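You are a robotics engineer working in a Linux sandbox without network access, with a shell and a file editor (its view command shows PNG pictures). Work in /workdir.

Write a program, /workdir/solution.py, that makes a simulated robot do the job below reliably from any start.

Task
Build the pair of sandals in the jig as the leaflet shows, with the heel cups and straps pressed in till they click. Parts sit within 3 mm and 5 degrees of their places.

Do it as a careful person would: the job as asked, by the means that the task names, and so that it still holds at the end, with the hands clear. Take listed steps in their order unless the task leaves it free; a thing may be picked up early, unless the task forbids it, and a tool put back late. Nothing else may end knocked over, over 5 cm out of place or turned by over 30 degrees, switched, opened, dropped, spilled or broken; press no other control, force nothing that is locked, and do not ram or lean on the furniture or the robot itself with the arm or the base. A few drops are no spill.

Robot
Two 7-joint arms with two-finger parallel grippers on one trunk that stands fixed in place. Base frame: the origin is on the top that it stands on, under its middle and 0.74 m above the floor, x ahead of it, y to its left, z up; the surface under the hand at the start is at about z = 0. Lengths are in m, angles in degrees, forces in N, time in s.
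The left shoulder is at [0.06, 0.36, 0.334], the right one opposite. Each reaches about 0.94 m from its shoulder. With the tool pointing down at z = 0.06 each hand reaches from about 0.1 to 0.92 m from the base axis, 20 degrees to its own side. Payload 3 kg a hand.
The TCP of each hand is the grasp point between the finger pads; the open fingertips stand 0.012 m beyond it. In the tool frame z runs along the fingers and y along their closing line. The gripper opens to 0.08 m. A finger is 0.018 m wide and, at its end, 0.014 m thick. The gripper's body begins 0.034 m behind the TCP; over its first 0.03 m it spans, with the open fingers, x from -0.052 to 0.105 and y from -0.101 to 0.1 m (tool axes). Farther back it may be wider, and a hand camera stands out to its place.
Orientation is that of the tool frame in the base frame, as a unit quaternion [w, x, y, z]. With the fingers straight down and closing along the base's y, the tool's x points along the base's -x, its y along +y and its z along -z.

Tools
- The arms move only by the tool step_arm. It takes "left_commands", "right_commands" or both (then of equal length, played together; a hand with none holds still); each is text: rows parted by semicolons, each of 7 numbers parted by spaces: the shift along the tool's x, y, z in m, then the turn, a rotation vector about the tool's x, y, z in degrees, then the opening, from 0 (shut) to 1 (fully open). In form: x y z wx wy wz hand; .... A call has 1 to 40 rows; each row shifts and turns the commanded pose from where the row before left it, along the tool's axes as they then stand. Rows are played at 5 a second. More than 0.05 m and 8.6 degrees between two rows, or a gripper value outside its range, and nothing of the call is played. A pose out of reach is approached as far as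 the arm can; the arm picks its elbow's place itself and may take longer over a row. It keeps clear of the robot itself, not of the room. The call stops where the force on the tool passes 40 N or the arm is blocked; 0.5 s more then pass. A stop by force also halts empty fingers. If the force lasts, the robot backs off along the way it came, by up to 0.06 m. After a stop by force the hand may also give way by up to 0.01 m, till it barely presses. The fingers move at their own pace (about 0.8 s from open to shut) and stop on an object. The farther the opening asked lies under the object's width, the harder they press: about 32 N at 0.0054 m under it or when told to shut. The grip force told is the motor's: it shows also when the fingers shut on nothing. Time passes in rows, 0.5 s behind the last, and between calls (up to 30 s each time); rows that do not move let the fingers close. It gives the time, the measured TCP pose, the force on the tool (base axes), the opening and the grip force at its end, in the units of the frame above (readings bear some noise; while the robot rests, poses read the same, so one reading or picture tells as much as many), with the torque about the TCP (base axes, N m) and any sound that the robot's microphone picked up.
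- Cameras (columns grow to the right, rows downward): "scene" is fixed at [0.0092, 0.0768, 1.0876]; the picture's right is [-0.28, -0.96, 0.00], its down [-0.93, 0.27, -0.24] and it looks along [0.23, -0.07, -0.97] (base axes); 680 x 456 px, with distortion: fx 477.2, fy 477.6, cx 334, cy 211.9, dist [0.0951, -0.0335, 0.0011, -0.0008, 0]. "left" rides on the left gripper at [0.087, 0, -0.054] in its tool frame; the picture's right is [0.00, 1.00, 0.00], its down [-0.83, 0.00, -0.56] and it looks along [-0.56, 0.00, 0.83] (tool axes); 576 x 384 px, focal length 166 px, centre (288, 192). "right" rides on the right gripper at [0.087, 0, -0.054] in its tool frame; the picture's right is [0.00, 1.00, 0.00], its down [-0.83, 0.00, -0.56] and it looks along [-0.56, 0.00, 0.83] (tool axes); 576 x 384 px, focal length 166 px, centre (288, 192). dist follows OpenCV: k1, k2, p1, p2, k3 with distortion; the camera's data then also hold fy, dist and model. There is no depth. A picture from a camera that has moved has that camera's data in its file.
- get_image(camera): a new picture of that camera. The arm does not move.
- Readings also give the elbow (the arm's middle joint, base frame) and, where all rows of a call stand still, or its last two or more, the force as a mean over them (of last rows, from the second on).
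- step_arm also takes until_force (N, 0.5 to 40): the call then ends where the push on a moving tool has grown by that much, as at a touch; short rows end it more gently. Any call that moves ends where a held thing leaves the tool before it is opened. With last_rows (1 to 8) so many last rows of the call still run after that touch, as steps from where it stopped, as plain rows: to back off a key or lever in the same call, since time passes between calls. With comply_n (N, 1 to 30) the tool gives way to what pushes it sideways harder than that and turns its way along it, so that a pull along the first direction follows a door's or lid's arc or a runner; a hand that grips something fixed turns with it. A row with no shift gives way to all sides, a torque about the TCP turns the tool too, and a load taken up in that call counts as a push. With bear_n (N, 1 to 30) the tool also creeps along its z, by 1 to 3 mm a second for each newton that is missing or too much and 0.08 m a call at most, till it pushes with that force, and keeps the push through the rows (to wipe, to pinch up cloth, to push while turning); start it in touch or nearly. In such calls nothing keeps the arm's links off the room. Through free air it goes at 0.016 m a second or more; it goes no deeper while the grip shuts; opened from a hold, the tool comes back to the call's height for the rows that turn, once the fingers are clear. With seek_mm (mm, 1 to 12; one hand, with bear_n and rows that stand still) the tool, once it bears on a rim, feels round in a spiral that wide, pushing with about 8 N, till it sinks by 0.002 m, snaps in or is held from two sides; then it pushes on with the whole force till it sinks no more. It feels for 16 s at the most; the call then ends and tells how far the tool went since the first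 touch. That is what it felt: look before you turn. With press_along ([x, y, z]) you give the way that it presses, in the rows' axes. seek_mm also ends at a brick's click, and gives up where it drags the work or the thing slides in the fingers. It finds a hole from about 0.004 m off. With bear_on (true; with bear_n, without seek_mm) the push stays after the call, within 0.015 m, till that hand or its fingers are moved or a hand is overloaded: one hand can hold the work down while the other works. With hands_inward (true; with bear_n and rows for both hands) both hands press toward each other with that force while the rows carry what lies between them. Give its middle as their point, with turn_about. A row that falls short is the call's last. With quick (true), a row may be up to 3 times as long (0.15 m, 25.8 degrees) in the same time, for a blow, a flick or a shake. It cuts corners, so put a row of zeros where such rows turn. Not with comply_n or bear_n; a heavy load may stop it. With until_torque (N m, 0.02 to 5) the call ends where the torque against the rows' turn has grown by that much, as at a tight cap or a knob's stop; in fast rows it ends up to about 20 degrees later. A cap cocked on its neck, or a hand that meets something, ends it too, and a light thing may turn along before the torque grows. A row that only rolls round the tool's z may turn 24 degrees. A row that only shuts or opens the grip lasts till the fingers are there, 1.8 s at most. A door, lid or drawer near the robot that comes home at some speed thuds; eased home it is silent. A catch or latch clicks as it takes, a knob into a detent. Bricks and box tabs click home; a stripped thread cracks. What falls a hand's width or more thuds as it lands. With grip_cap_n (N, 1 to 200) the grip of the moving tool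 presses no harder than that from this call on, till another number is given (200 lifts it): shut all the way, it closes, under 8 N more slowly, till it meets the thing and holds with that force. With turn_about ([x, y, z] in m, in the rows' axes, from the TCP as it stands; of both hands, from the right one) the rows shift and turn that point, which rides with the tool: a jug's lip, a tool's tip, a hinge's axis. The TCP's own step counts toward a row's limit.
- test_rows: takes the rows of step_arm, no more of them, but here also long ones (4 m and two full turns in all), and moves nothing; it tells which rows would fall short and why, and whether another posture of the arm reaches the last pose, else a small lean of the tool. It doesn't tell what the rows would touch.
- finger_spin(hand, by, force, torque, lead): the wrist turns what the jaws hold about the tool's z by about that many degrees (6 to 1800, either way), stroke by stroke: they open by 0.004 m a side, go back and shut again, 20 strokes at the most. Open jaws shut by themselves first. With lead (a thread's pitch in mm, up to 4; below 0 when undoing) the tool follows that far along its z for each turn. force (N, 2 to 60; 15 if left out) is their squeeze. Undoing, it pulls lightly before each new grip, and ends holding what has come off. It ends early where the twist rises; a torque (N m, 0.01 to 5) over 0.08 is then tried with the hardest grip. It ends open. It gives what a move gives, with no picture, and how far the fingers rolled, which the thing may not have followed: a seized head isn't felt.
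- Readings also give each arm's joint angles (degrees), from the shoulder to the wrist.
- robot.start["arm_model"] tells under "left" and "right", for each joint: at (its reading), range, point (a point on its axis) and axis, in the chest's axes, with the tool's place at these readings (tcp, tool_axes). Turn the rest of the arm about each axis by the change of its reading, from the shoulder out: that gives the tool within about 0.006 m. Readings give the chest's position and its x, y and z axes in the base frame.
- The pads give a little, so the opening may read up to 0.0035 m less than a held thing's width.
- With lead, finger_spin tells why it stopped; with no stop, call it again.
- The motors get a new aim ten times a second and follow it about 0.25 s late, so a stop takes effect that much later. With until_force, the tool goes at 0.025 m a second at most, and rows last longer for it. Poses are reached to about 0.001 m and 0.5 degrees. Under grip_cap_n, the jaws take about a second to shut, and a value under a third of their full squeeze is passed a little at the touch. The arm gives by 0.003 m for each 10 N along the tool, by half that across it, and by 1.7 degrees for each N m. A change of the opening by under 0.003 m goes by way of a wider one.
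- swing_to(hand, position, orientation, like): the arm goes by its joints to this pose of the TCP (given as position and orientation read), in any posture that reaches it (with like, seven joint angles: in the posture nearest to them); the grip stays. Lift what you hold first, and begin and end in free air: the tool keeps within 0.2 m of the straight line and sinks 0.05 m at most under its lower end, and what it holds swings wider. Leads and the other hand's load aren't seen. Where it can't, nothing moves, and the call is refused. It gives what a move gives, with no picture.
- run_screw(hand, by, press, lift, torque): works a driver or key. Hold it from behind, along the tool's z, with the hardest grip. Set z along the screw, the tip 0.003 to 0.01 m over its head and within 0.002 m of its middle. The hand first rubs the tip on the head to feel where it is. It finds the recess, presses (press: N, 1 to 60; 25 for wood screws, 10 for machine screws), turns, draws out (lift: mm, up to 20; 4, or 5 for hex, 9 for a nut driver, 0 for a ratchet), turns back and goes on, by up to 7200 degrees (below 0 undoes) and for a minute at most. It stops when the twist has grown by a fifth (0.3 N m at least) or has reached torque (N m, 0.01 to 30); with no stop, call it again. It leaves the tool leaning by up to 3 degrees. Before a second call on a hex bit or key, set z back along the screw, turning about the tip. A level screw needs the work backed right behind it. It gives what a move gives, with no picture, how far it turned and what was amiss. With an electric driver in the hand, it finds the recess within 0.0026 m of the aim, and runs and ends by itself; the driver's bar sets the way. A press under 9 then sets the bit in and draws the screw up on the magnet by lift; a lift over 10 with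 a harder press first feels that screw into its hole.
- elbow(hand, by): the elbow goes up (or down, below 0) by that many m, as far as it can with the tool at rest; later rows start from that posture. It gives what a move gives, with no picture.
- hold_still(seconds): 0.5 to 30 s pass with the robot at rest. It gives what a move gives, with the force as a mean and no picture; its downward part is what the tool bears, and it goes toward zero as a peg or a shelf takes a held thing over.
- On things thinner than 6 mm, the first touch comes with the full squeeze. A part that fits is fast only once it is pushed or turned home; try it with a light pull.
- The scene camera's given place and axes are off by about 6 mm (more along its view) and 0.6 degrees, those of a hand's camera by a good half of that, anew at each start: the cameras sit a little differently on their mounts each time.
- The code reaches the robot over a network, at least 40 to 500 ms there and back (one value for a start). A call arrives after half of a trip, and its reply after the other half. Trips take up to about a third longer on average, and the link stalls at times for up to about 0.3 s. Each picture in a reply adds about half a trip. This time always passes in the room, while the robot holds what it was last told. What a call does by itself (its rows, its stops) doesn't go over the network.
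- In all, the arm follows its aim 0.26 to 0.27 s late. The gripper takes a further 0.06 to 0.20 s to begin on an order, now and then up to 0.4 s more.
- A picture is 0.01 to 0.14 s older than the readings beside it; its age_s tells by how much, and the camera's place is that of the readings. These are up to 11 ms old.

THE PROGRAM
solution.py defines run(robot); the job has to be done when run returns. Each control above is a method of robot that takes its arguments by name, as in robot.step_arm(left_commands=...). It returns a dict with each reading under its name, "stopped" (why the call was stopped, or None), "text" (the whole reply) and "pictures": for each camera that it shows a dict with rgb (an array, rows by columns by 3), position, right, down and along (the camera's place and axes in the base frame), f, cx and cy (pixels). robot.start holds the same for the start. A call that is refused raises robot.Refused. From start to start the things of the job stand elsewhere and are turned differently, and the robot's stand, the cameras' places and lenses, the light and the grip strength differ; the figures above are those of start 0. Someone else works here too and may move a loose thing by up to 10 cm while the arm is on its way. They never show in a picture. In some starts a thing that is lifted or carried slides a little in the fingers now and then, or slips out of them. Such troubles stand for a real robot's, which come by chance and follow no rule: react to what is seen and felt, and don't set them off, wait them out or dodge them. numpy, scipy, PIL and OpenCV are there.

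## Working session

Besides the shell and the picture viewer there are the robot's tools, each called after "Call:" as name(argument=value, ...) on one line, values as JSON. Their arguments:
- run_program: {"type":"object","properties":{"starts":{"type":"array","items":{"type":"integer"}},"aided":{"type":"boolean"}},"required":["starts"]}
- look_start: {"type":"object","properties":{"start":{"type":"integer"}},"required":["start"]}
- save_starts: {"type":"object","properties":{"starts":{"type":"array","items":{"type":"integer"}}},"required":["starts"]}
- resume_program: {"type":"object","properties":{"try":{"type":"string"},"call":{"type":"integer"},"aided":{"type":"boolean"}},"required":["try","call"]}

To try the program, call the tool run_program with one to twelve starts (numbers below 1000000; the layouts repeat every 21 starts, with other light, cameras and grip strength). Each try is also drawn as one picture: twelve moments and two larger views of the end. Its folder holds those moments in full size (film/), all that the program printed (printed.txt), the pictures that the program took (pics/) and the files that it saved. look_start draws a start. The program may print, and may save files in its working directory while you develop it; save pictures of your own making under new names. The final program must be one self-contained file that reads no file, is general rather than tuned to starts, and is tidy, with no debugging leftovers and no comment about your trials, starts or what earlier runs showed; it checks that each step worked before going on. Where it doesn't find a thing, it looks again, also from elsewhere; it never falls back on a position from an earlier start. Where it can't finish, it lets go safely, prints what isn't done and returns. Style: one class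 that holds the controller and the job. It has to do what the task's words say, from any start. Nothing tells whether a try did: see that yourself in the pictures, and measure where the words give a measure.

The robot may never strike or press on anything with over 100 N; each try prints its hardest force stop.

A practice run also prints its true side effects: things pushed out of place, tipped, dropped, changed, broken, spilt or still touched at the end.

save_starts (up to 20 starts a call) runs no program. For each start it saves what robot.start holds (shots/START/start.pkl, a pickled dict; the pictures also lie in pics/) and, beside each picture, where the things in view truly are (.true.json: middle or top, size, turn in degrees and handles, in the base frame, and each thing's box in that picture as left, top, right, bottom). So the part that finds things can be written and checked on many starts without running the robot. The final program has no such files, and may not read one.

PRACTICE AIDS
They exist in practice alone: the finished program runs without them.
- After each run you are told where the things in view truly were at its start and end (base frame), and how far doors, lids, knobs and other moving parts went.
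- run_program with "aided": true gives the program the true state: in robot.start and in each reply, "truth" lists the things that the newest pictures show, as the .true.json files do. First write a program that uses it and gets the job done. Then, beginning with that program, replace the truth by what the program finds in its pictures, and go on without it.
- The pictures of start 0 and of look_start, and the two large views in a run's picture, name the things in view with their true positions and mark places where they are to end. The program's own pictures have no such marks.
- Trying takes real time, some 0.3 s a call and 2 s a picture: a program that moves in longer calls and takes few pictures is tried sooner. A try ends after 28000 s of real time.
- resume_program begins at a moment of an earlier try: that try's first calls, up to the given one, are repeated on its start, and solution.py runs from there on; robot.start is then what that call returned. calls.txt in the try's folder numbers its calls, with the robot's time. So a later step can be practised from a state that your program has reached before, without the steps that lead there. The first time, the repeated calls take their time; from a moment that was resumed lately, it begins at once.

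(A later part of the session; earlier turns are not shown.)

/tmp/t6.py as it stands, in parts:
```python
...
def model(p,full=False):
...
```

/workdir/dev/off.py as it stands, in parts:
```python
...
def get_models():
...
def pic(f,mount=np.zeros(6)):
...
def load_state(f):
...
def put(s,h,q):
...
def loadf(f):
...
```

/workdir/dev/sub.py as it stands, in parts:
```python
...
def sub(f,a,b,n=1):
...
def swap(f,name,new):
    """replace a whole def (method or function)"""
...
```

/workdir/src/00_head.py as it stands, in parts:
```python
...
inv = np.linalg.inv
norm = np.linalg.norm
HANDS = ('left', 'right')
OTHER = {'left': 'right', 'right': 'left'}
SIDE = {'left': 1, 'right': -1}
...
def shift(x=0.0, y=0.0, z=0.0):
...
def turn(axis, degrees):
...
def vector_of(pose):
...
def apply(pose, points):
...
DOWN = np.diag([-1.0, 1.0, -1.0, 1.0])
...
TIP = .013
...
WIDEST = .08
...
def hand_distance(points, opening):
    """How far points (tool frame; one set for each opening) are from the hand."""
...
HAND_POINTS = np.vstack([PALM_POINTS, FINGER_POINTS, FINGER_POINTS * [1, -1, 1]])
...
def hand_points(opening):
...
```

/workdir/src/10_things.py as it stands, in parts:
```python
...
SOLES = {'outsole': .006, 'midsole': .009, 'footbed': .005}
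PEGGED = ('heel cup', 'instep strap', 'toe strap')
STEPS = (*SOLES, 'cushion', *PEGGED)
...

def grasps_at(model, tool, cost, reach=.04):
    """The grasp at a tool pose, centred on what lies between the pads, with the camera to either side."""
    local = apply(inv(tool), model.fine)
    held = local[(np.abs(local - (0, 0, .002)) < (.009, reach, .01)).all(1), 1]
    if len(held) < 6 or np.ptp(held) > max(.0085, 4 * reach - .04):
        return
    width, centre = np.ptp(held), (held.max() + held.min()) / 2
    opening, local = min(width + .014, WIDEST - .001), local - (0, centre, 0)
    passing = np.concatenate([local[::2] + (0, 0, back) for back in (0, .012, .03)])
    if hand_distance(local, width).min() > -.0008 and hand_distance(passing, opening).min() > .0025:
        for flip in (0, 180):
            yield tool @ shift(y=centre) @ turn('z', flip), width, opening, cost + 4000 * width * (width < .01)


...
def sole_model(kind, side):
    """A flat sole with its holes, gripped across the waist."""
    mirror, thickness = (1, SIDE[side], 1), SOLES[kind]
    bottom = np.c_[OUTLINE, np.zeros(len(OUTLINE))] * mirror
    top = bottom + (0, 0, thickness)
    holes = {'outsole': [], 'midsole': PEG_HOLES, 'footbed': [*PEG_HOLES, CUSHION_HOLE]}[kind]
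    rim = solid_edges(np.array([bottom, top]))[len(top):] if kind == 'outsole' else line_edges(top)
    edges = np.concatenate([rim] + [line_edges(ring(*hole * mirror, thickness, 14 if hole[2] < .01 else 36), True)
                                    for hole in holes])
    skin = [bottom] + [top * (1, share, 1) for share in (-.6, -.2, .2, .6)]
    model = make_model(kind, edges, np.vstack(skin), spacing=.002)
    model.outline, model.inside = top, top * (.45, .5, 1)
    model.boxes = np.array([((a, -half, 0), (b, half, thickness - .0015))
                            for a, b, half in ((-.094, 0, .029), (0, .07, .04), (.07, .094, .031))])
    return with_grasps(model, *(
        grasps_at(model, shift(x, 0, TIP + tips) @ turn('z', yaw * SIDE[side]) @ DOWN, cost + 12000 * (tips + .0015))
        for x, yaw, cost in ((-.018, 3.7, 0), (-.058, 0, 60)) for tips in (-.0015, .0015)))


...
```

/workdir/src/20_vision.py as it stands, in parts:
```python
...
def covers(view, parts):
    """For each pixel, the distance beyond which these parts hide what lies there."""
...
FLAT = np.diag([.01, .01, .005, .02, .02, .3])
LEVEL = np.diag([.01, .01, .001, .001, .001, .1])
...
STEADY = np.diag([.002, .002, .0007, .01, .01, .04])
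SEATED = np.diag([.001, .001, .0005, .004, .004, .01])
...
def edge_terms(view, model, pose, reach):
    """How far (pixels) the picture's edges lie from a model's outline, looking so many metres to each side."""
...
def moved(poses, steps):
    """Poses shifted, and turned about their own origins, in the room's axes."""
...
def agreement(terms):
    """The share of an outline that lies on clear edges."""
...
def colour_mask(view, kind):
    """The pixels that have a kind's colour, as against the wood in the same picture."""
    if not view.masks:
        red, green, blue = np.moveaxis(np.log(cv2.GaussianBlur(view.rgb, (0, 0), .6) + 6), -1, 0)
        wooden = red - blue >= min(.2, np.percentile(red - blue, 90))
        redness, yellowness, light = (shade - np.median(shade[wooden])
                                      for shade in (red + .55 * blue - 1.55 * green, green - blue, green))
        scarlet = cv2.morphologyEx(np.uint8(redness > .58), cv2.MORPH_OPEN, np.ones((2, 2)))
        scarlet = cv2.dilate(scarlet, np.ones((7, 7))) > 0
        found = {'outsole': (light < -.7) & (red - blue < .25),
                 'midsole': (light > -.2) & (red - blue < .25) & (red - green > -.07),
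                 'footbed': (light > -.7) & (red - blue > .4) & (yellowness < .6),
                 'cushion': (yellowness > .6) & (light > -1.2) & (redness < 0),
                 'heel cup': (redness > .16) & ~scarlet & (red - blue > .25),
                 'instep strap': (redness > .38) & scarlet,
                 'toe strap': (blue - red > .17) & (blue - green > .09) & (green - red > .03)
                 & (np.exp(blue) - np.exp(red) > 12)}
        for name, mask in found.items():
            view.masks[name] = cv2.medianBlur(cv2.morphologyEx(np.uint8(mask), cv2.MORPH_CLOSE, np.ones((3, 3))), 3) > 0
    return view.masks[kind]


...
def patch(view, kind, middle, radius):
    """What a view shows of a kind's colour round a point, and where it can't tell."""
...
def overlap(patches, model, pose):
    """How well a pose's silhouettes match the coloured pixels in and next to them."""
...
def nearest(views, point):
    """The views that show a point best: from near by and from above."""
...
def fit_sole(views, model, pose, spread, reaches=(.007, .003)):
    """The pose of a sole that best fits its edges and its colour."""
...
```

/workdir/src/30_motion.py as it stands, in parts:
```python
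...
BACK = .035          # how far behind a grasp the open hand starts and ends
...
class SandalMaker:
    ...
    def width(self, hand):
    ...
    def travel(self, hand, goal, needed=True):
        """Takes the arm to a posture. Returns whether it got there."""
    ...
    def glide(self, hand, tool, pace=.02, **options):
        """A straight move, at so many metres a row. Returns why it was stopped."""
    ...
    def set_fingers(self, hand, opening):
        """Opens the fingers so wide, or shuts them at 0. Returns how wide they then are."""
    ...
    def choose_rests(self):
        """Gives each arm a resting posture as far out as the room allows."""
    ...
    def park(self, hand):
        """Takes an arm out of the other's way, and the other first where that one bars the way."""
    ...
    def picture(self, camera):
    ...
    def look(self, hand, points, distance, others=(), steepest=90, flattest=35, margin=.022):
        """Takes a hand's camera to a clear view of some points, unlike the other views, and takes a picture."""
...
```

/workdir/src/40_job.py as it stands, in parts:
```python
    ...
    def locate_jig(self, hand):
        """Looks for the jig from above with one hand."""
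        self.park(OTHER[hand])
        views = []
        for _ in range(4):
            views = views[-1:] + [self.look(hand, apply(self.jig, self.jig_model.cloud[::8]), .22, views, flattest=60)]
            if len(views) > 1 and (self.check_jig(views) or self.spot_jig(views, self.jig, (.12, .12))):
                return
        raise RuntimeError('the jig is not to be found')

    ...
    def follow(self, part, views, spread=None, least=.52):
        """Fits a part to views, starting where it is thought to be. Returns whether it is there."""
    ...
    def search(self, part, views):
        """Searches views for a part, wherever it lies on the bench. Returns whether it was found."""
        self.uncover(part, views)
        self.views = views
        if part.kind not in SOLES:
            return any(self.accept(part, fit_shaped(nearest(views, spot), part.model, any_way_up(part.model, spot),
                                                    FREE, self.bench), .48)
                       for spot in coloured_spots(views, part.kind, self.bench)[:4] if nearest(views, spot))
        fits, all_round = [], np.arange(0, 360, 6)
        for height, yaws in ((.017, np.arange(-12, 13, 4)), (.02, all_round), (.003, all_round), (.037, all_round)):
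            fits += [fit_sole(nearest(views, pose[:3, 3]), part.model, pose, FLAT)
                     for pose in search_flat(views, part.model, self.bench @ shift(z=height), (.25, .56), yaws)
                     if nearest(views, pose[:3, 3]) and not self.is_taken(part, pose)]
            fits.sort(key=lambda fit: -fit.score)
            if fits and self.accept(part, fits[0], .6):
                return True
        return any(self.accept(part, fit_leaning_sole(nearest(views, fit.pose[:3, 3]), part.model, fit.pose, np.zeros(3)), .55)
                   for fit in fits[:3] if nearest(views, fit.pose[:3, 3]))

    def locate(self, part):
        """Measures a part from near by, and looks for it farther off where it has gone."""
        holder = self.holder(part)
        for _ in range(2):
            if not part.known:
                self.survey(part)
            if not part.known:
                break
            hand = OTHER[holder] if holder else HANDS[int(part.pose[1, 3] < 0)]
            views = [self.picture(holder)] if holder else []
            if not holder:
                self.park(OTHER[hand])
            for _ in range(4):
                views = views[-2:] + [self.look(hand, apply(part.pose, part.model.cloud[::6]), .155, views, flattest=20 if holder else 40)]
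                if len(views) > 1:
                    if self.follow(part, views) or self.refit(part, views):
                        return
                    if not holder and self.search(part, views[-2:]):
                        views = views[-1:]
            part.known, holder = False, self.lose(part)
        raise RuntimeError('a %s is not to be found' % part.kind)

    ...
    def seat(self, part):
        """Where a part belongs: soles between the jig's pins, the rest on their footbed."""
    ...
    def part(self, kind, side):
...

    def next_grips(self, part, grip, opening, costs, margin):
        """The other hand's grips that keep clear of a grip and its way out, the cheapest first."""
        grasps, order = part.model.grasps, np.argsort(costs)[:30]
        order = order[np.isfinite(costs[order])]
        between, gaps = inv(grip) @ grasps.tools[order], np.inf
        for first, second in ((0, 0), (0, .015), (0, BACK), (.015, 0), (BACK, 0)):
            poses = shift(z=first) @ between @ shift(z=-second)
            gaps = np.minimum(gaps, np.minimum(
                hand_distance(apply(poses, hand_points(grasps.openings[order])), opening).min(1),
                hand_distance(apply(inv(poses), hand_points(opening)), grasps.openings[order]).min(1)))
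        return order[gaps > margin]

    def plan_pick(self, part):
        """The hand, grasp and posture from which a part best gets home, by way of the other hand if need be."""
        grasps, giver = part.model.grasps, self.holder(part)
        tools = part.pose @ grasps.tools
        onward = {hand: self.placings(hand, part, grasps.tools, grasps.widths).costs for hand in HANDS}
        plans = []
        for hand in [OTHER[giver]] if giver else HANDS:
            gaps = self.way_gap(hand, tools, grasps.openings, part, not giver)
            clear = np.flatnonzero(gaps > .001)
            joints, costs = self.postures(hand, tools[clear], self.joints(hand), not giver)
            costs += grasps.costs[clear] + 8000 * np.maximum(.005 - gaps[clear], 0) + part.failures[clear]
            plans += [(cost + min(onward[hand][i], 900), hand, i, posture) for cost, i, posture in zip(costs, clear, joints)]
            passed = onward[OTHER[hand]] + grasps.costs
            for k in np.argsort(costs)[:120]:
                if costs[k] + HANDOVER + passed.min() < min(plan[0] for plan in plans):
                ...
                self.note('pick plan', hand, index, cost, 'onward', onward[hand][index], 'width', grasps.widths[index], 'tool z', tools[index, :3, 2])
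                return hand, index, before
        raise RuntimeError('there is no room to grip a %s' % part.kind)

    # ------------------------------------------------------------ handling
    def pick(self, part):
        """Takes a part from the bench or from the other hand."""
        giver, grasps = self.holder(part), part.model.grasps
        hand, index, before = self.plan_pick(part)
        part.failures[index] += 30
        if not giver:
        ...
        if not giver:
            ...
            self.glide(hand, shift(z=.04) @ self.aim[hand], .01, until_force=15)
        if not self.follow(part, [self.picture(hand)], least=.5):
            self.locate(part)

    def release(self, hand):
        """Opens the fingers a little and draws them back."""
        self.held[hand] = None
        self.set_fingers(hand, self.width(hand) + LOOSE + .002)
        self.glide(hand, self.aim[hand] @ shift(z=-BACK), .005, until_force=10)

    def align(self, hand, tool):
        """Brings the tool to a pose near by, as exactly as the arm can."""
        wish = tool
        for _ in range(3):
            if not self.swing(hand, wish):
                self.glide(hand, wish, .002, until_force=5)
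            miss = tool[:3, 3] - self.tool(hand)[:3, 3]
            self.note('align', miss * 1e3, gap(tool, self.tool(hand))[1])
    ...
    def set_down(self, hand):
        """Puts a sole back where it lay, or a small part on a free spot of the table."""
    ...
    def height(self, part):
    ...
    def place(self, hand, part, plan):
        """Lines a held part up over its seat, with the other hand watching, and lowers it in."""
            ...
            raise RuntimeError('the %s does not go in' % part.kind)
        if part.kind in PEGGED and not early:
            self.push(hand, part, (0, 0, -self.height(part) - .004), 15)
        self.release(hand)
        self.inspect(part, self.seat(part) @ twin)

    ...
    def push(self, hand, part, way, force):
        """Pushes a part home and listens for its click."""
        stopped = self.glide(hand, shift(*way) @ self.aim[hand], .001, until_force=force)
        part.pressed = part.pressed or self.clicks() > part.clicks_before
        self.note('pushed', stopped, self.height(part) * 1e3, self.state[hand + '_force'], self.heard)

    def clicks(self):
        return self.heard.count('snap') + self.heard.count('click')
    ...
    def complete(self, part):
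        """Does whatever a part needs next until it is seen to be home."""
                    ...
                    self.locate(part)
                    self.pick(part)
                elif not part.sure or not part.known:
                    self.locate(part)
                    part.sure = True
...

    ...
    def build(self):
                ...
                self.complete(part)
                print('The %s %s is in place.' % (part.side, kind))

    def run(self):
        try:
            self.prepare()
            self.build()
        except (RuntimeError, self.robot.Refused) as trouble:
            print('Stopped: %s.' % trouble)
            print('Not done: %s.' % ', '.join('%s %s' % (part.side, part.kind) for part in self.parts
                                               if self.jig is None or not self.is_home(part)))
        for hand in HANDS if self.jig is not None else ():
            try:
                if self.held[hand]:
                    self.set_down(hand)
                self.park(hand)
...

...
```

```bash
cd /workdir; export OMP_NUM_THREADS=1 OPENBLAS_NUM_THREADS=1; cp -r src /tmp/src_before_ctx; cat > /tmp/e1.py <<'EOF'
exec(open('dev/sub.py').read())
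# 1 fingers before travel
sub(J,"""            self.park(OTHER[hand])
        self.travel(hand, before)
        self.set_fingers(hand, grasps.openings[index])
""","""            self.park(OTHER[hand])
        self.set_fingers(hand, min(grasps.openings[index], self.width(hand)))
        self.travel(hand, before)
        self.set_fingers(hand, grasps.openings[index])
""")
# 2 soles
sub(T,"def grasps_at(model, tool, cost, reach=.04):","def grasps_at(model, tool, cost, reach=.04, spare=.014):")
sub(T,"min(width + .014, WIDEST - .001)","min(width + spare, WIDEST - .001)")
sub(T,"""        grasps_at(model, shift(x, 0, TIP + tips) @ turn('z', yaw * SIDE[side]) @ DOWN, cost + 12000 * (tips + .0015))
        for x, yaw, cost in ((-.018, 3.7, 0), (-.058, 0, 60)) for tips in (-.0015, .0015)))""",
"""        grasps_at(model, shift(x, 0, TIP + tips) @ turn('z', yaw * SIDE[side]) @ DOWN, cost + 12000 * (tips + .0015),
                  spare=.011)
        for x, yaw, cost in ((-.018, 3.7, 0), (-.01, 4, 25), (-.03, 5, 20), (-.042, 5.4, 45), (-.058, 0, 60))
        for tips in (-.0015, .0015)))""")
# 3 click
sub(J,"""        if part.kind in PEGGED and not early:
            self.push(hand, part, (0, 0, -self.height(part) - .004), 15)
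""","""        part.pressed = part.pressed or self.clicks() > part.clicks_before
        if part.kind in PEGGED and not early and not part.pressed:
            self.push(hand, part, (0, 0, -self.height(part) - .004), 15)
""")
# 4 chunks
swap(J,'next_grips','''
    def next_grips(self, part, grip, opening, costs, margin):
        """The other hand's grips that keep clear of a grip and its way out, the cheapest first."""
        grasps, order = part.model.grasps, np.argsort(costs)[:np.isfinite(costs).sum()]
        between = inv(grip) @ grasps.tools[order]
        left = np.flatnonzero(norm(between[:, :3, 2] - (0, 0, 1), axis=1) > .7)
        for first, second in ((0, 0), (0, .015), (.015, 0), (0, BACK), (BACK, 0)):
            poses, openings = shift(z=first) @ between[left] @ shift(z=-second), grasps.openings[order[left]]
            gaps = np.minimum(hand_distance(apply(poses, hand_points(openings)), opening).min(1),
                              hand_distance(apply(inv(poses), hand_points(opening)), openings).min(1))
            left = left[gaps > margin]
        return order[left]
''')
EOF
python3 /tmp/e1.py; cat > /tmp/f1.py <<'EOF'
exec(open('dev/off.py').read())
ms=get_models()
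for k,m in ms.items():
    if k[1]=='left': print(k,len(m.grasps.costs))
print(len(HAND_POINTS))
for st in sys.argv[1:]:
    fs=sorted(glob.glob('runs/%s/state_*.pkl'%st),key=lambda f:int(f[:-4].split('_')[-1]))
    s=load_state(fs[0]); s.choose_rests()
    for h in HANDS: put(s,h,s.rests[h])
    print('=====',st,fs[0])
    for p in s.parts:
        print(p.side,p.kind,p.known,vector_of(p.pose)*[1e3,1e3,1e3,57.3,57.3,57.3],end=' ')
        if p.known and p.kind in SOLES:
            t=time.time()
            try: s.plan_pick(p)
            except RuntimeError as e: print(e)
        else: print()
EOF
python3 /tmp/f1.py 026_start0 026_start4
```

```text
('cushion', 'left') 36
('heel cup', 'left') 334
('instep strap', 'left') 814
('toe strap', 'left') 724
('outsole', 'left') 20
('midsole', 'left') 20
('footbed', 'left') 20
184
===== 026_start0 runs/026_start0/state_51.pkl
left outsole True [412.29 264.22  14.39   2.73   0.41  -0.18] pick plan left 0 87.65189535527924 onward 51.90458506127033 width 0.04991515542168498 tool z [-0.01  0.05 -1.  ]
right outsole True [ 412.42 -486.62   14.05    1.6     0.15   -0.06] pick plan right 2 122.81520032354533 onward 36.97789548293122 width 0.04991515542168498 tool z [-0.    0.03 -1.  ]
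left midsole True [411.93  70.47  16.17   0.54  -0.31   0.01] pick plan right 0 45.67195578430835 onward 19.64515186339571 width 0.04991515542168498 tool z [ 0.01  0.01 -1.  ]
right midsole True [ 411.73 -291.26   15.62    1.01   -0.28   -0.13] pick plan right 0 43.52083205962195 onward 21.84506606019644 width 0.04991515542168498 tool z [ 0.    0.02 -1.  ]
left footbed True [412.23 167.52  15.95  -0.55  -0.06   0.07] pick plan left 0 45.32354089246188 onward 24.904593901468125 width 0.04991515542168498 tool z [ 0.   -0.01 -1.  ]
right footbed True [ 411.77 -388.51   14.98    0.98   -0.26    0.02] pick plan right 0 46.04550572755119 onward 21.844731081203857 width 0.04991515542168498 tool z [ 0.    0.02 -1.  ]
left cushion True [ 251.63 -265.15   15.19    0.04    0.02   -1.42] 
right cushion True [252.06  45.38  15.03  -0.01   0.01  -0.13] 
left heel cup True [ 189.69 -341.05   18.4    21.04    5.92  107.68] 
right heel cup True [ 183.6   176.6    16.43   -0.87    0.82 -173.37] 
left instep strap True [176.22 260.14   7.67   6.45 -88.82   5.4 ] 
right instep strap True [ 181.79 -188.57   12.91   26.18   77.79  -24.26] 
left toe strap True [435.95 332.22  16.87  -0.45   0.43  83.1 ] 
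right toe strap True [ 383.02 -574.66   16.05    0.48   -0.47    6.25] 
===== 026_start4 runs/026_start4/state_52.pkl
left outsole True [412.54 464.57  13.94   3.15   0.52  -0.16] pick plan left 8 114.6951505182548 onward 48.919792278223355 width 0.051544230720007814 tool z [-0.01  0.06 -1.  ]
right outsole True [ 411.88 -286.69   15.29    0.95   -0.06    0.01] pick plan right 0 103.72344505528157 onward 52.12419120873261 width 0.04991515542168498 tool z [ 0.    0.02 -1.  ]
left midsole True [412.16 270.45  15.98  -0.59  -0.14   0.13] pick plan left 0 40.213247010792166 onward 20.014393128016096 width 0.04991515542168498 tool z [ 0.   -0.01 -1.  ]
right midsole True [411.92 -91.44  16.03   0.78  -0.08  -0.08] pick plan right 0 45.61558447959029 onward 25.124301787999315 width 0.04991515542168498 tool z [ 0.    0.01 -1.  ]
left footbed True [412.15 367.64  15.34  -0.49   0.03   0.02] pick plan left 0 42.5659891034085 onward 20.014121489643077 width 0.04991515542168498 tool z [-0.   -0.01 -1.  ]
right footbed True [ 411.92 -188.76   15.62    0.01    0.04   -0.08] pick plan right 0 45.13214100366035 onward 25.12447382915753 width 0.04991515542168498 tool z [-0.  0. -1.]
left cushion True [252.51 -65.11  17.06  -9.92  -9.98   0.02] 
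right cushion True [251.84 244.51  15.08  -0.05   0.13  -0.13] 
left heel cup True [154.76 451.2   14.17   0.54   2.18  47.43] 
right heel cup True [ 376.03 -368.17   16.83    0.58    0.75 -151.1 ] 
left instep strap True [ 183.08 -209.81   17.21    0.01    1.85   82.56] 
right instep strap True [390.23 544.92  17.16  -0.8   -0.95  47.31] 
left toe strap True [ 172.17 -286.36   17.35    0.24   -0.3   -31.93] 
right toe strap True [185.19 198.64  13.73 -58.47 -82.   -66.92] 
```

```bash
cd /workdir; export OMP_NUM_THREADS=1 OPENBLAS_NUM_THREADS=1; cat /tmp/t8.py /tmp/t9.py; ls runs/026_*/f*.pkl | wc -l; grep -h "heel cup" runs/026_*/printed.txt | grep " fit " | awk '{print $3,$8,$12}' | tr '\n' ';'
```

```text
exec(open('dev/off.py').read())
ms=get_models()
for f in sorted(glob.glob('runs/026_*/f*.pkl')):
    d,vs=loadf(f)
    if d['kind']!='heel cup' or not vs: continue
    m=ms[d['kind'],d['side']]
    ps=[SimpleNamespace(model=ms[k,sd],pose=p) for k,sd,p,kn in d['parts'] if kn and (k,sd)!=(d['kind'],d['side'])]
    for v in vs: v.covers=covers(v,ps)
    pose=d['to']; pa=[patch(v,m.kind,apply(pose,m.middle[None])[0],.07) for v in vs]
    print(f,'edges',[round(agreement(edge_terms(v,m,pose,.001)),2) for v in vs],'overlap',[round(overlap([p],m,pose),2) for p in pa])
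exec(open('dev/off.py').read())
ms=get_models(); ims=[]
for f in ['026_start19/f078','026_start19/f085','026_start19/f074','026_start13/f078','026_start0/f013']:
    d,vs=loadf('runs/%s.pkl'%f); m=ms[d['kind'],d['side']]
    for v in vs[:2]:
        a=draw(v,[],3,40,apply(d['to'],m.middle[None])[0]); mask=colour_mask(v,'heel cup'); sc=colour_mask(v,'instep strap')
        red,green,blue=np.moveaxis(np.log(cv2.GaussianBlur(v.rgb,(0,0),.6)+6),-1,0); w=red-blue>=min(.2,np.percentile(red-blue,90)); rn=red+.55*blue-1.55*green
        sil=cv2.erode(silhouette(v,d['to'],m.solids),np.ones((3,3)))>0
        print(f,v.hand,'wood %.2f'%np.median(rn[w]),'cup',np.percentile(rn[sil]-np.median(rn[w]),[10,25,50,75,90,98]))
        v.rgb=np.dstack([sc*255,mask*255,mask*0]).astype(np.float32); b=draw(v,[],3,40,apply(d['to'],m.middle[None])[0]); ims.append(np.vstack([a,b]))
cv2.imwrite('v/a.png',np.vstack([np.hstack(ims[:5]),np.hstack(ims[5:])]))
27
f013 0.5896 431;f014 0.6121 296.9;f013 0.7332 407.7;f014 0.7566 475.2;f071 0.7676 1.552;f072 0.687 1.029;f073 0.7747 1.214;f074 0.5903 0.6468;f076 0.5846 0.7841;f078 0.5785 0.4639;f079 0.7675 0.9067;f080 0.7973 1.382;f081 0.7836 1.122;f082 0.8016 1.107;f083 0.6836 1.247;f084 0.8152 1.536;f085 0.7706 1.651;f086 0.6967 0.7505;f087 0.8275 0.9818;f088 0.6795 2.135;f090 0.6798 0.9339;f092 0.6886 0.5823;f014 0.7076 542.2;f015 0.6701 300.3;f067 0.7294 0.917;f068 0.6343 0.4935;f069 0.7864 2.288;f070 0.7029 1.596;f072 0.6422 0.6305;f074 0.5966 0.3902;f075 0.7249 1.163;f076 0.6267 0.6682;f077 0.7546 1.209;f078 0.4718 0.7688;f079 0.3448 53.83;f080 0.6175 0.6559;f081 0.5702 0.2406;f083 0.5993 0.598;f085 0.5387 0.9945;f086 0.5501 1.118;f087 0.5304 2.349;f013 0.7243 501;f014 0.6939 568.2;f013 0.7988 377.1;f014 0.7557 295.1;f066 0.8004 1.226;f067 0.796 1.624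;f068 0.8048 1.582;f069 0.7947 1.398;f070 0.7966 1.011;f015 0.3679 189.6;f016 0.4905 217.4;f017 0.781 196.4;f066 0.614 10.65;f067 0.5788 0.5418;f068 0.6504 3.723;f069 0.7257 2.397;f071 0.7453 0.7808;f073 0.6448 0.9665;f074 0.8188 0.5921;f075 0.7097 0.544;f076 0.605 2.381;f077 0.7616 4.607;f078 0.7029 1.006;f079 0.7706 2.029;f080 0.6886 1.901;f082 0.649 0.8243;f084 0.6538 0.2047;f086 0.7905 0.7134;
```

```bash
cd /workdir; export OMP_NUM_THREADS=1 OPENBLAS_NUM_THREADS=1; cat > /tmp/t10.py <<'EOF'
exec(open('dev/off.py').read())
ms=get_models()
def newmask(v,thr,close):
    red,green,blue=np.moveaxis(np.log(cv2.GaussianBlur(v.rgb,(0,0),.6)+6),-1,0)
    wooden = red - blue >= min(.2, np.percentile(red - blue, 90))
    rn=red+.55*blue-1.55*green; rn-=np.median(rn[wooden]); light=green-np.median(green[wooden])
    scarlet = cv2.morphologyEx(np.uint8(rn > .58), cv2.MORPH_OPEN, np.ones((2, 2)))
    scarlet = cv2.dilate(scarlet, np.ones((7, 7))) > 0
    m=(rn>thr)&~scarlet&(red-blue>.25)
    m=cv2.medianBlur(cv2.morphologyEx(np.uint8(m), cv2.MORPH_CLOSE, np.ones((close, close))), 3) > 0
    return m
rows=[]
for f in sorted(glob.glob('runs/02[3-6]_*/f*.pkl')):
    d,vs=loadf(f)
    if d['kind']!='heel cup' or not vs: continue
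    m=ms[d['kind'],d['side']]
    ps=[SimpleNamespace(model=ms[k,sd],pose=p) for k,sd,p,kn in d['parts'] if kn and (k,sd)!=(d['kind'],d['side'])]
    for v in vs: v.covers=covers(v,ps); colour_mask(v,'heel cup')
    pose=d['to']; out=[]
    for thr,close in ((.16,3),(.13,3),(.11,3),(.09,3),(.13,5),(.11,5)):
        for v in vs: v.masks['heel cup']=newmask(v,thr,close)
        pa=[patch(v,m.kind,apply(pose,m.middle[None])[0],.07) for v in vs]
        out.append(overlap(pa,m,pose))
    print(f[5:],'edges',np.array([agreement(edge_terms(v,m,pose,.001)) for v in vs]),np.array(out)); rows.append(out)
print(np.mean(rows,0))
EOF
python3 /tmp/t10.py
```

```text
023_start8/f035.pkl edges [0.03 0.07] [0. 0. 0. 0. 0. 0.]
023_start8/f036.pkl edges [0.25 0.14] [0.09 0.09 0.09 0.09 0.09 0.09]
023_start8/f037.pkl edges [0.21 0.29] [0.55 0.56 0.57 0.57 0.56 0.57]
023_start8/f038.pkl edges [0.18 0.39] [0.52 0.54 0.55 0.56 0.55 0.56]
023_start8/f039.pkl edges [0.01 0.05 0.08] [0. 0. 0. 0. 0. 0.]
023_start8/f040.pkl edges [0.15 0.2  0.28] [0.22 0.22 0.23 0.23 0.22 0.23]
023_start8/f064.pkl edges [0.58 0.79] [0.48 0.52 0.54 0.56 0.56 0.58]
023_start8/f072.pkl edges [0.67 0.8 ] [0.42 0.49 0.52 0.55 0.54 0.56]
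023_start8/f073.pkl edges [0.52 0.34] [0.48 0.55 0.57 0.59 0.58 0.59]
023_start8/f074.pkl edges [0.78 0.56] [0.48 0.51 0.54 0.56 0.56 0.57]
024_start8/f001.pkl edges [0.05 0.09] [0. 0. 0. 0. 0. 0.]
024_start8/f002.pkl edges [0.24 0.19] [0.22 0.24 0.24 0.25 0.24 0.24]
024_start8/f003.pkl edges [0.17 0.32] [0.38 0.41 0.44 0.45 0.43 0.45]
024_start8/f004.pkl edges [0.02 0.06 0.08] [0. 0. 0. 0. 0. 0.]
024_start8/f005.pkl edges [0.14 0.1  0.21] [0.16 0.18 0.19 0.2  0.18 0.19]
024_start8/f012.pkl edges [0.71 0.  ] [0.47 0.55 0.59 0.61 0.58 0.61]
024_start8/f014.pkl edges [0.81 0.  ] [0.43 0.49 0.54 0.57 0.5  0.54]
024_start8/f021.pkl edges [0.66 0.9 ] [0.41 0.47 0.51 0.55 0.49 0.52]
024_start8/f022.pkl edges [0.   0.84] [0.31 0.37 0.42 0.45 0.4  0.43]
024_start8/f023.pkl edges [0.   0.86] [0.31 0.37 0.42 0.45 0.4  0.44]
024_start8/f025.pkl edges [0.   0.74] [0.48 0.52 0.55 0.57 0.54 0.56]
024_start8/f026.pkl edges [0.   0.77] [0.48 0.52 0.55 0.58 0.54 0.56]
026_start0/f013.pkl edges [0.8  0.77 0.72] [0.46 0.59 0.66 0.73 0.6  0.67]
026_start0/f014.pkl edges [0.6  0.73 0.73] [0.52 0.68 0.76 0.83 0.71 0.77]
026_start13/f074.pkl edges [0.53 0.69] [0.54 0.59 0.62 0.64 0.61 0.64]
026_start13/f076.pkl edges [0.55 0.69] [0.5  0.54 0.56 0.59 0.56 0.57]
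026_start13/f078.pkl edges [0.63 0.81] [0.39 0.44 0.46 0.49 0.44 0.46]
026_start19/f074.pkl edges [0.75 0.8 ] [0.39 0.45 0.48 0.52 0.46 0.49]
026_start19/f078.pkl edges [0.39 0.75] [0.27 0.31 0.34 0.37 0.34 0.37]
026_start19/f079.pkl edges [0.5  0.36] [0.31 0.35 0.38 0.4  0.38 0.4 ]
026_start19/f080.pkl edges [0.77 0.  ] [0.46 0.51 0.55 0.59 0.56 0.61]
026_start19/f081.pkl edges [0.45 0.77] [0.43 0.48 0.5  0.53 0.51 0.52]
026_start19/f083.pkl edges [0.51 0.79] [0.45 0.52 0.55 0.57 0.54 0.56]
026_start19/f085.pkl edges [0.57 0.78] [0.35 0.4  0.44 0.46 0.41 0.44]
026_start19/f086.pkl edges [0.59 0.8 ] [0.35 0.4  0.43 0.46 0.41 0.44]
026_start19/f087.pkl edges [0.63 0.82] [0.35 0.41 0.46 0.5  0.43 0.47]
026_start9/f015.pkl edges [0.24 0.31 0.33] [0.44 0.48 0.48 0.49 0.48 0.49]
026_start9/f016.pkl edges [0.39 0.4  0.4 ] [0.59 0.66 0.66 0.67 0.67 0.68]
026_start9/f066.pkl edges [0.53 0.61] [0.67 0.73 0.75 0.77 0.76 0.77]
026_start9/f067.pkl edges [0.55] [0.61 0.71 0.73 0.75 0.74 0.75]
026_start9/f076.pkl edges [0.65] [0.56 0.66 0.7  0.71 0.68 0.7 ]
[0.38 0.43 0.45 0.47 0.45 0.47]
```

```bash
cd /workdir; export OMP_NUM_THREADS=1 OPENBLAS_NUM_THREADS=1; ls runs/026_start0/pics | head -40 | tr '\n' ' '; cat > /tmp/t11.py <<'EOF'
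exec(open('dev/off.py').read())
ims=[]
for st in (0,4,6,9,13,19):
    fs=sorted(glob.glob('runs/026_start%d/pics/*left.png'%st))
    for f in (fs[7],fs[9]):
        v=pic(f)
        red,green,blue=np.moveaxis(np.log(cv2.GaussianBlur(v.rgb,(0,0),.6)+6),-1,0)
        wooden = red - blue >= min(.2, np.percentile(red - blue, 90))
        rn=red+.55*blue-1.55*green; rn-=np.median(rn[wooden])
        scarlet = cv2.morphologyEx(np.uint8(rn > .58), cv2.MORPH_OPEN, np.ones((2, 2)))
        scarlet = cv2.dilate(scarlet, np.ones((7, 7))) > 0
        im=v.rgb[...,::-1].astype(np.uint8).copy()
        for thr,c in ((.09,(255,0,0)),(.115,(0,255,0)),(.16,(0,255,255))):
            m=(rn>thr)&~scarlet&(red-blue>.25)
            m=cv2.medianBlur(cv2.morphologyEx(np.uint8(m), cv2.MORPH_CLOSE, np.ones((3,3))), 3) > 0
            im[m]=c
        ims.append(im)
cv2.imwrite('v/a.png',np.vstack([np.hstack(ims[i:i+3]) for i in range(0,12,3)]))
EOF
python3 /tmp/t11.py
```

```text
000_left.json 000_left.png 000_right.json 000_right.png 000_scene.json 000_scene.png 004_scene.json 004_scene.png 012_left.json 012_left.png 014_left.json 014_left.png 019_left.json 019_left.png 022_left.json 022_left.png 024_left.json 024_left.png 027_left.json 027_left.png 029_left.json 029_left.png 031_left.json 031_left.png 034_left.json 034_left.png 038_left.json 038_left.png 042_right.json 042_right.png 044_right.json 044_right.png 047_right.json 047_right.png 049_right.json 049_right.png 052_right.json 052_right.png 054_right.json 054_right.png 
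```

View /workdir/v/a.png

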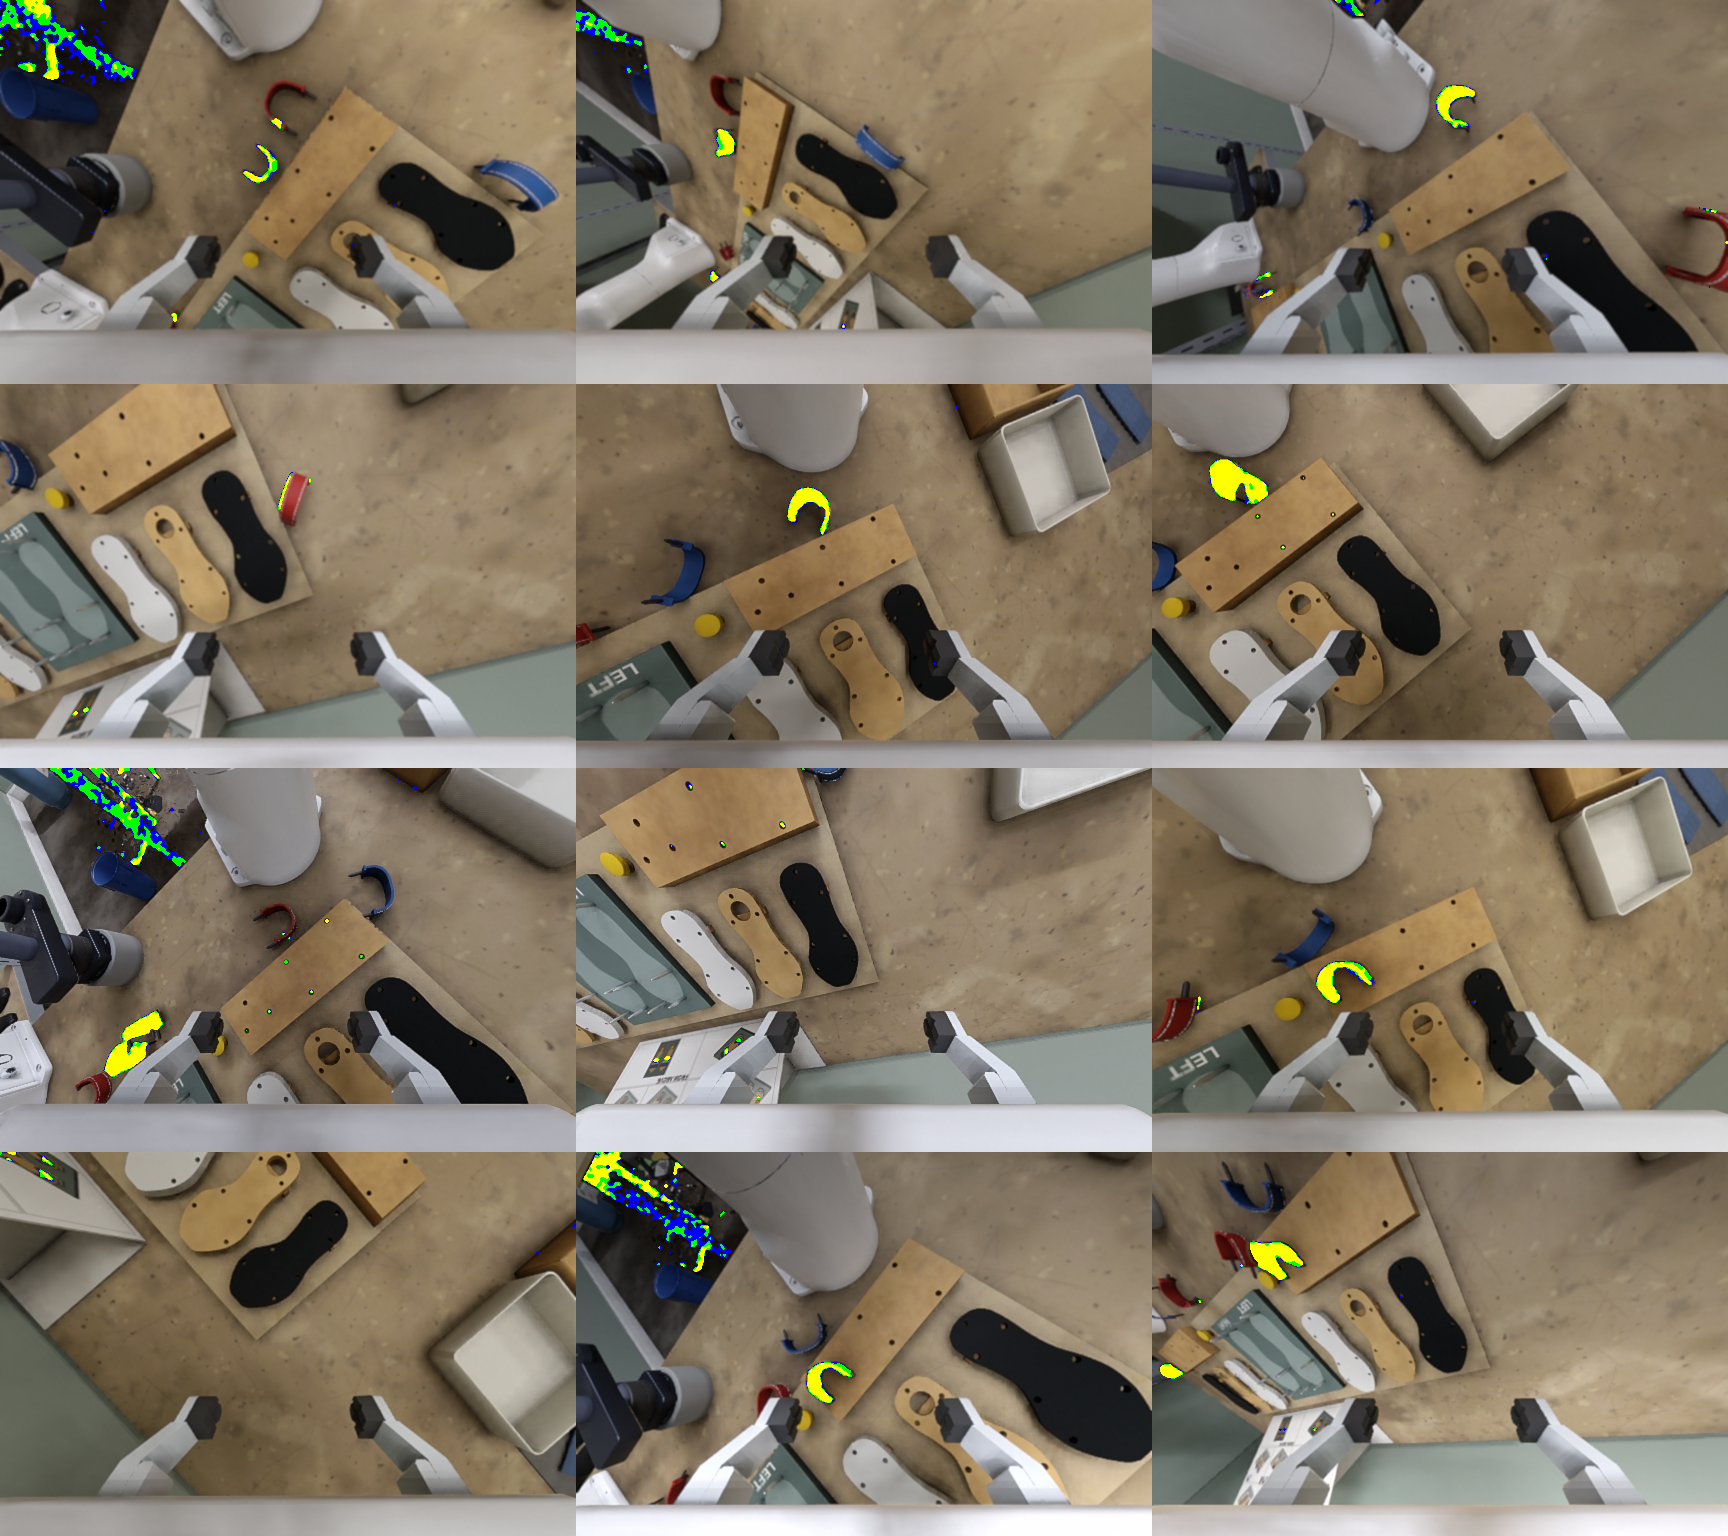

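```bash
cd /workdir; export OMP_NUM_THREADS=1 OPENBLAS_NUM_THREADS=1; cat > /tmp/e2.py <<'EOF'
exec(open('dev/sub.py').read())
sub(V,"(redness > .16) & ~scarlet","(redness > .1) & ~scarlet")
sub(J,"""        for height, yaws in ((.017, np.arange(-12, 13, 4)), (.02, all_round), (.003, all_round), (.037, all_round)):
            fits += [fit_sole(nearest(views, pose[:3, 3]), part.model, pose, FLAT)
""","""        for height, yaws, spread in ((.017, np.arange(-12, 13, 4), LEVEL), (.02, all_round, FLAT),
                                     (.003, all_round, FLAT), (.037, all_round, FLAT)):
            fits += [fit_sole(nearest(views, pose[:3, 3]), part.model, pose, spread)
""")
sub(J,"""                return hand, index, before
        raise RuntimeError('there is no room to grip a %s' % part.kind)
""","""                return hand, index, before
        return None
""")
sub(J,'''        """Takes a part from the bench or from the other hand."""
        giver, grasps = self.holder(part), part.model.grasps
        hand, index, before = self.plan_pick(part)
''','''        """Takes a part from the bench or from the other hand. Returns whether there was room to."""
        giver, grasps, plan = self.holder(part), part.model.grasps, self.plan_pick(part)
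        if plan is None:
            return False
        hand, index, before = plan
''')
sub(J,'''        if not self.follow(part, [self.picture(hand)], least=.5):
            self.locate(part)

''','''        if not self.follow(part, [self.picture(hand)], least=.5):
            self.locate(part)
        return True

    def make_room(self, part):
        """Moves a loose part away from one that it keeps the hands from."""
        part.sure, points = False, cKDTree(apply(part.pose, part.model.cloud))
        loose = {points.query(apply(other.pose, other.model.cloud))[0].min(): other for other in self.parts
                 if other.kind in PEGGED and other.known and not other.pressed and other is not part}
        for other in (loose[distance] for distance in sorted(loose) if distance < .06):
            self.locate(other)
            if self.pick(other):
                return
        raise RuntimeError('there is no room to grip a %s' % part.kind)

''')
sub(J,'''                holder = self.holder(part)
                plan = holder and''','''                for hand, other in self.held.items():
                    if other and other is not part:
                        self.set_down(hand)
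                holder = self.holder(part)
                plan = holder and''')
sub(J,'''                else:
                    self.pick(part)
            except''','''                elif not self.pick(part):
                    self.make_room(part)
            except''')
sub(J,'''                print('The %s %s is in place.' % (part.side, kind))
''','''                print('The %s %s is in place.' % (part.side, kind))

    def check_pair(self):
        """Looks both sandals over once more, and sets right what has moved."""
        for side in HANDS:
            footbed, views = self.part('footbed', side), []
            self.park(OTHER[side])
            for _ in range(3):
                views.append(self.look(side, apply(footbed.pose, footbed.model.cloud[::6]), .17, views, flattest=50))
            self.follow(footbed, views, SEATED, .5)
            for part in (self.part(kind, side) for kind in STEPS if kind not in SOLES):
                part.sure = self.follow(part, views, STEADY, .45)
                self.complete(part)
''')
sub(J,'''            self.build()
''','''            self.build()
            self.check_pair()
            print('Both sandals are built.')
''')
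sub(J,"        stopped = self.glide(hand, shift(*way) @ self.aim[hand], .001, until_force=force)","        stopped = self.glide(hand, shift(*way) @ self.aim[hand], .001, until_force=force)")
EOF
python3 /tmp/e2.py; cat > /tmp/f2.py <<'EOF'
exec(open('dev/off.py').read())
for st in sys.argv[1:]:
    fs=sorted(glob.glob('runs/%s/state_*.pkl'%st),key=lambda f:int(f[:-4].split('_')[-1]))
    s=load_state(fs[0]); s.choose_rests()
    for h in HANDS: put(s,h,s.rests[h])
    print('=====',st,fs[0])
    for kind in STEPS:
        pair=[s.part(kind,side) for side in HANDS]
        if kind not in SOLES and all(part.known for part in pair) and pair[0].pose[1, 3] < pair[1].pose[1, 3]:
            pair[0].side, pair[1].side = HANDS[::-1]
        for p in pair:
            if p.known and kind in PEGGED:
                print(p.side,p.kind,np.round(vector_of(p.pose)*[1e3,1e3,1e3,57.3,57.3,57.3]),end=' ')
                t=time.time(); r=s.plan_pick(p)
                if r is None: print('NONE')
                print('     t %.1f'%(time.time()-t))
            p.pose=s.seat(p); p.known=True
EOF
python3 /tmp/f2.py 026_start0 026_start4 026_start6 > /tmp/o1.txt & python3 /tmp/f2.py 026_start9 026_start13 026_start19 > /tmp/o2.txt; wait; cat /tmp/o1.txt /tmp/o2.txt | sed -E 's/([0-9]\.[0-9]{3})[0-9]+/\1/g' | tr -s ' ' | paste -sd'\n' | awk '/^ t /{printf "%s\n",$0;next}{printf "%s ",$0}/=====/{print ""}'
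```

```text
===== 026_start0 runs/026_start0/state_51.pkl 
right heel cup [ 190. -341. 18. 21. 6. 108.] NONE  t 1.7
left heel cup [ 184. 177. 16. -1. 1. -173.] pick plan right 0 67.096 onward 28.105 width 0.045 tool z [-0.01 0.01 -1. ]  t 2.2
left instep strap [176. 260. 8. 6. -89. 5.] NONE  t 7.1
right instep strap [ 182. -189. 13. 26. 78. -24.] pick plan left 506 266.469 onward inf width 0.004 tool z [ 0.29 -0.25 -0.93]  t 7.4
left toe strap [436. 332. 17. -0. 0. 83.] pick plan left 722 76.271 onward 22.696 width 0.064 tool z [-0. -0.01 -1. ]  t 5.9
right toe strap [ 383. -575. 16. 0. -0. 6.] pick plan right 722 60.402 onward 15.040 width 0.064 tool z [ 0.01 0.01 -1. ]  t 6.4
===== 026_start4 runs/026_start4/state_52.pkl 
left heel cup [155. 451. 14. 1. 2. 47.] NONE  t 1.7
right heel cup [ 376. -368. 17. 1. 1. -151.] pick plan right 83 59.429 onward 37.265 width 0.045 tool z [-0.22 -0.11 -0.97]  t 2.6
right instep strap [ 183. -210. 17. 0. 2. 83.] pick plan left 176 49.543 onward 20.112 width 0.02 tool z [-0.28 0.01 -0.96]  t 8.5
left instep strap [390. 545. 17. -1. -1. 47.] pick plan left 176 41.038 onward 19.247 width 0.02 tool z [-0.17 0.17 -0.97]  t 7.7
right toe strap [ 172. -286. 17. 0. -0. -32.] pick plan right 151 311.365 onward inf width 0.02 tool z [-0.37 -0.6 -0.71]  t 5.2
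left toe strap [185. 199. 14. -58. -82. -67.] pick plan right 467 386.242 onward inf width 0.005 tool z [-0.35 -0.07 -0.93]  t 5.8
===== 026_start6 runs/026_start6/state_52.pkl 
left heel cup [186. 308. 17. -0. 0. -50.] NONE  t 1.6
right heel cup [ 182. -176. 17. 0. -0. -148.] pick plan left 40 63.074 onward 24.631 width 0.045 tool z [ 0.01 -0. -1. ]  t 2.7
right instep strap [ 322. -478. 8. 58. 76. -59.] pick plan right 800 263.478 onward inf width 0.059 tool z [-0. -0.01 -1. ]  t 9.6
left instep strap [202. 19. 18. -1. -1. -3.] pick plan left 174 44.319 onward 18.895 width 0.02 tool z [ 0.02 -0.01 -1. ]  t 8.7
left toe strap [185. 146. 27. 161. 73. 3.] pick plan right 341 268.792 onward inf width 0.02 tool z [ 0.05 -0.05 -1. ]  t 5.8
right toe strap [ 166. -437. 17. -0. 0. 57.] pick plan right 274 937.727 onward inf width 0.02 tool z [-0.59 0.39 -0.71]  t 4.9
===== 026_start9 runs/026_start9/state_49.pkl 
right heel cup [169. -39. 17. 11. -6. 157.] pick plan right 40 61.942 onward 23.786 width 0.045 tool z [-0.13 0.09 -0.99]  t 3.0
left heel cup [160. -1. 19. -15. -89. -4.] pick plan right 99 251.567 onward inf width 0.045 tool z [-0.28 -0.07 -0.96]  t 3.2
left instep strap [166. 261. 8. -59. 74. 60.] NONE  t 7.5
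right instep strap [ 170. -185. 29. -95. 67. 46.] pick plan left 685 254.113 onward inf width 0.003 tool z [ 0.29 -0.09 -0.95]  t 7.3
right toe strap [ 285. -477. 24. 11. 0. 0.] pick plan right 346 144.372 onward 80.259 width 0.02 tool z [-0. 0.19 -0.98]  t 6.0
left toe strap [226. 392. 10. -46. 82. 44.] pick plan left 516 989.789 onward inf width 0.004 tool z [-0.42 0.24 -0.87]  t 5.6
===== 026_start13 runs/026_start13/state_52.pkl 
left heel cup [251. 320. 27. 0. 1. -0.] pick plan left 46 73.684 onward 29.475 width 0.045 tool z [-0.71 0. -0.7 ]  t 1.9
right heel cup [ 232. -367. 17. 1. -0. -129.] pick plan left 81 116.556 onward 56.524 width 0.045 tool z [-0.31 -0.39 -0.87]  t 1.8
left instep strap [184. 137. 12. 18. 75. -13.] pick plan right 658 273.213 onward inf width 0.004 tool z [ 0.49 -0.03 -0.87]  t 13.0
right instep strap [ 163. -122. 8. -42. -81. -43.] pick plan left 702 276.465 onward inf width 0.003 tool z [-0.13 0.24 -0.96]  t 10.3
left toe strap [189. 299. 26. 173. 43. 1.] NONE  t 4.9
right toe strap [191. -5. 17. 0. 0. 30.] pick plan right 722 74.860 onward 22.961 width 0.064 tool z [-0. 0.01 -1. ]  t 5.8
===== 026_start19 runs/026_start19/state_50.pkl 
right heel cup [ 222. -463. 17. -0. 1. 90.] NONE  t 1.9
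left heel cup [201. 221. 28. 0. 1. 1.] pick plan right 40 67.784 onward 28.245 width 0.045 tool z [-0.02 0.01 -1. ]  t 2.3
left instep strap [159. 114. 14. -28. -89. -44.] pick plan right 505 272.512 onward inf width 0.004 tool z [-0.11 0.21 -0.97]  t 11.1
right instep strap [ 119. -104. 9. 63. 73. -63.] pick plan left 658 316.483 onward inf width 0.004 tool z [ 0.1 -0.25 -0.96]  t 9.7
left toe strap [ 110. -196. 18. 0. -0. 69.] NONE  t 4.8
```

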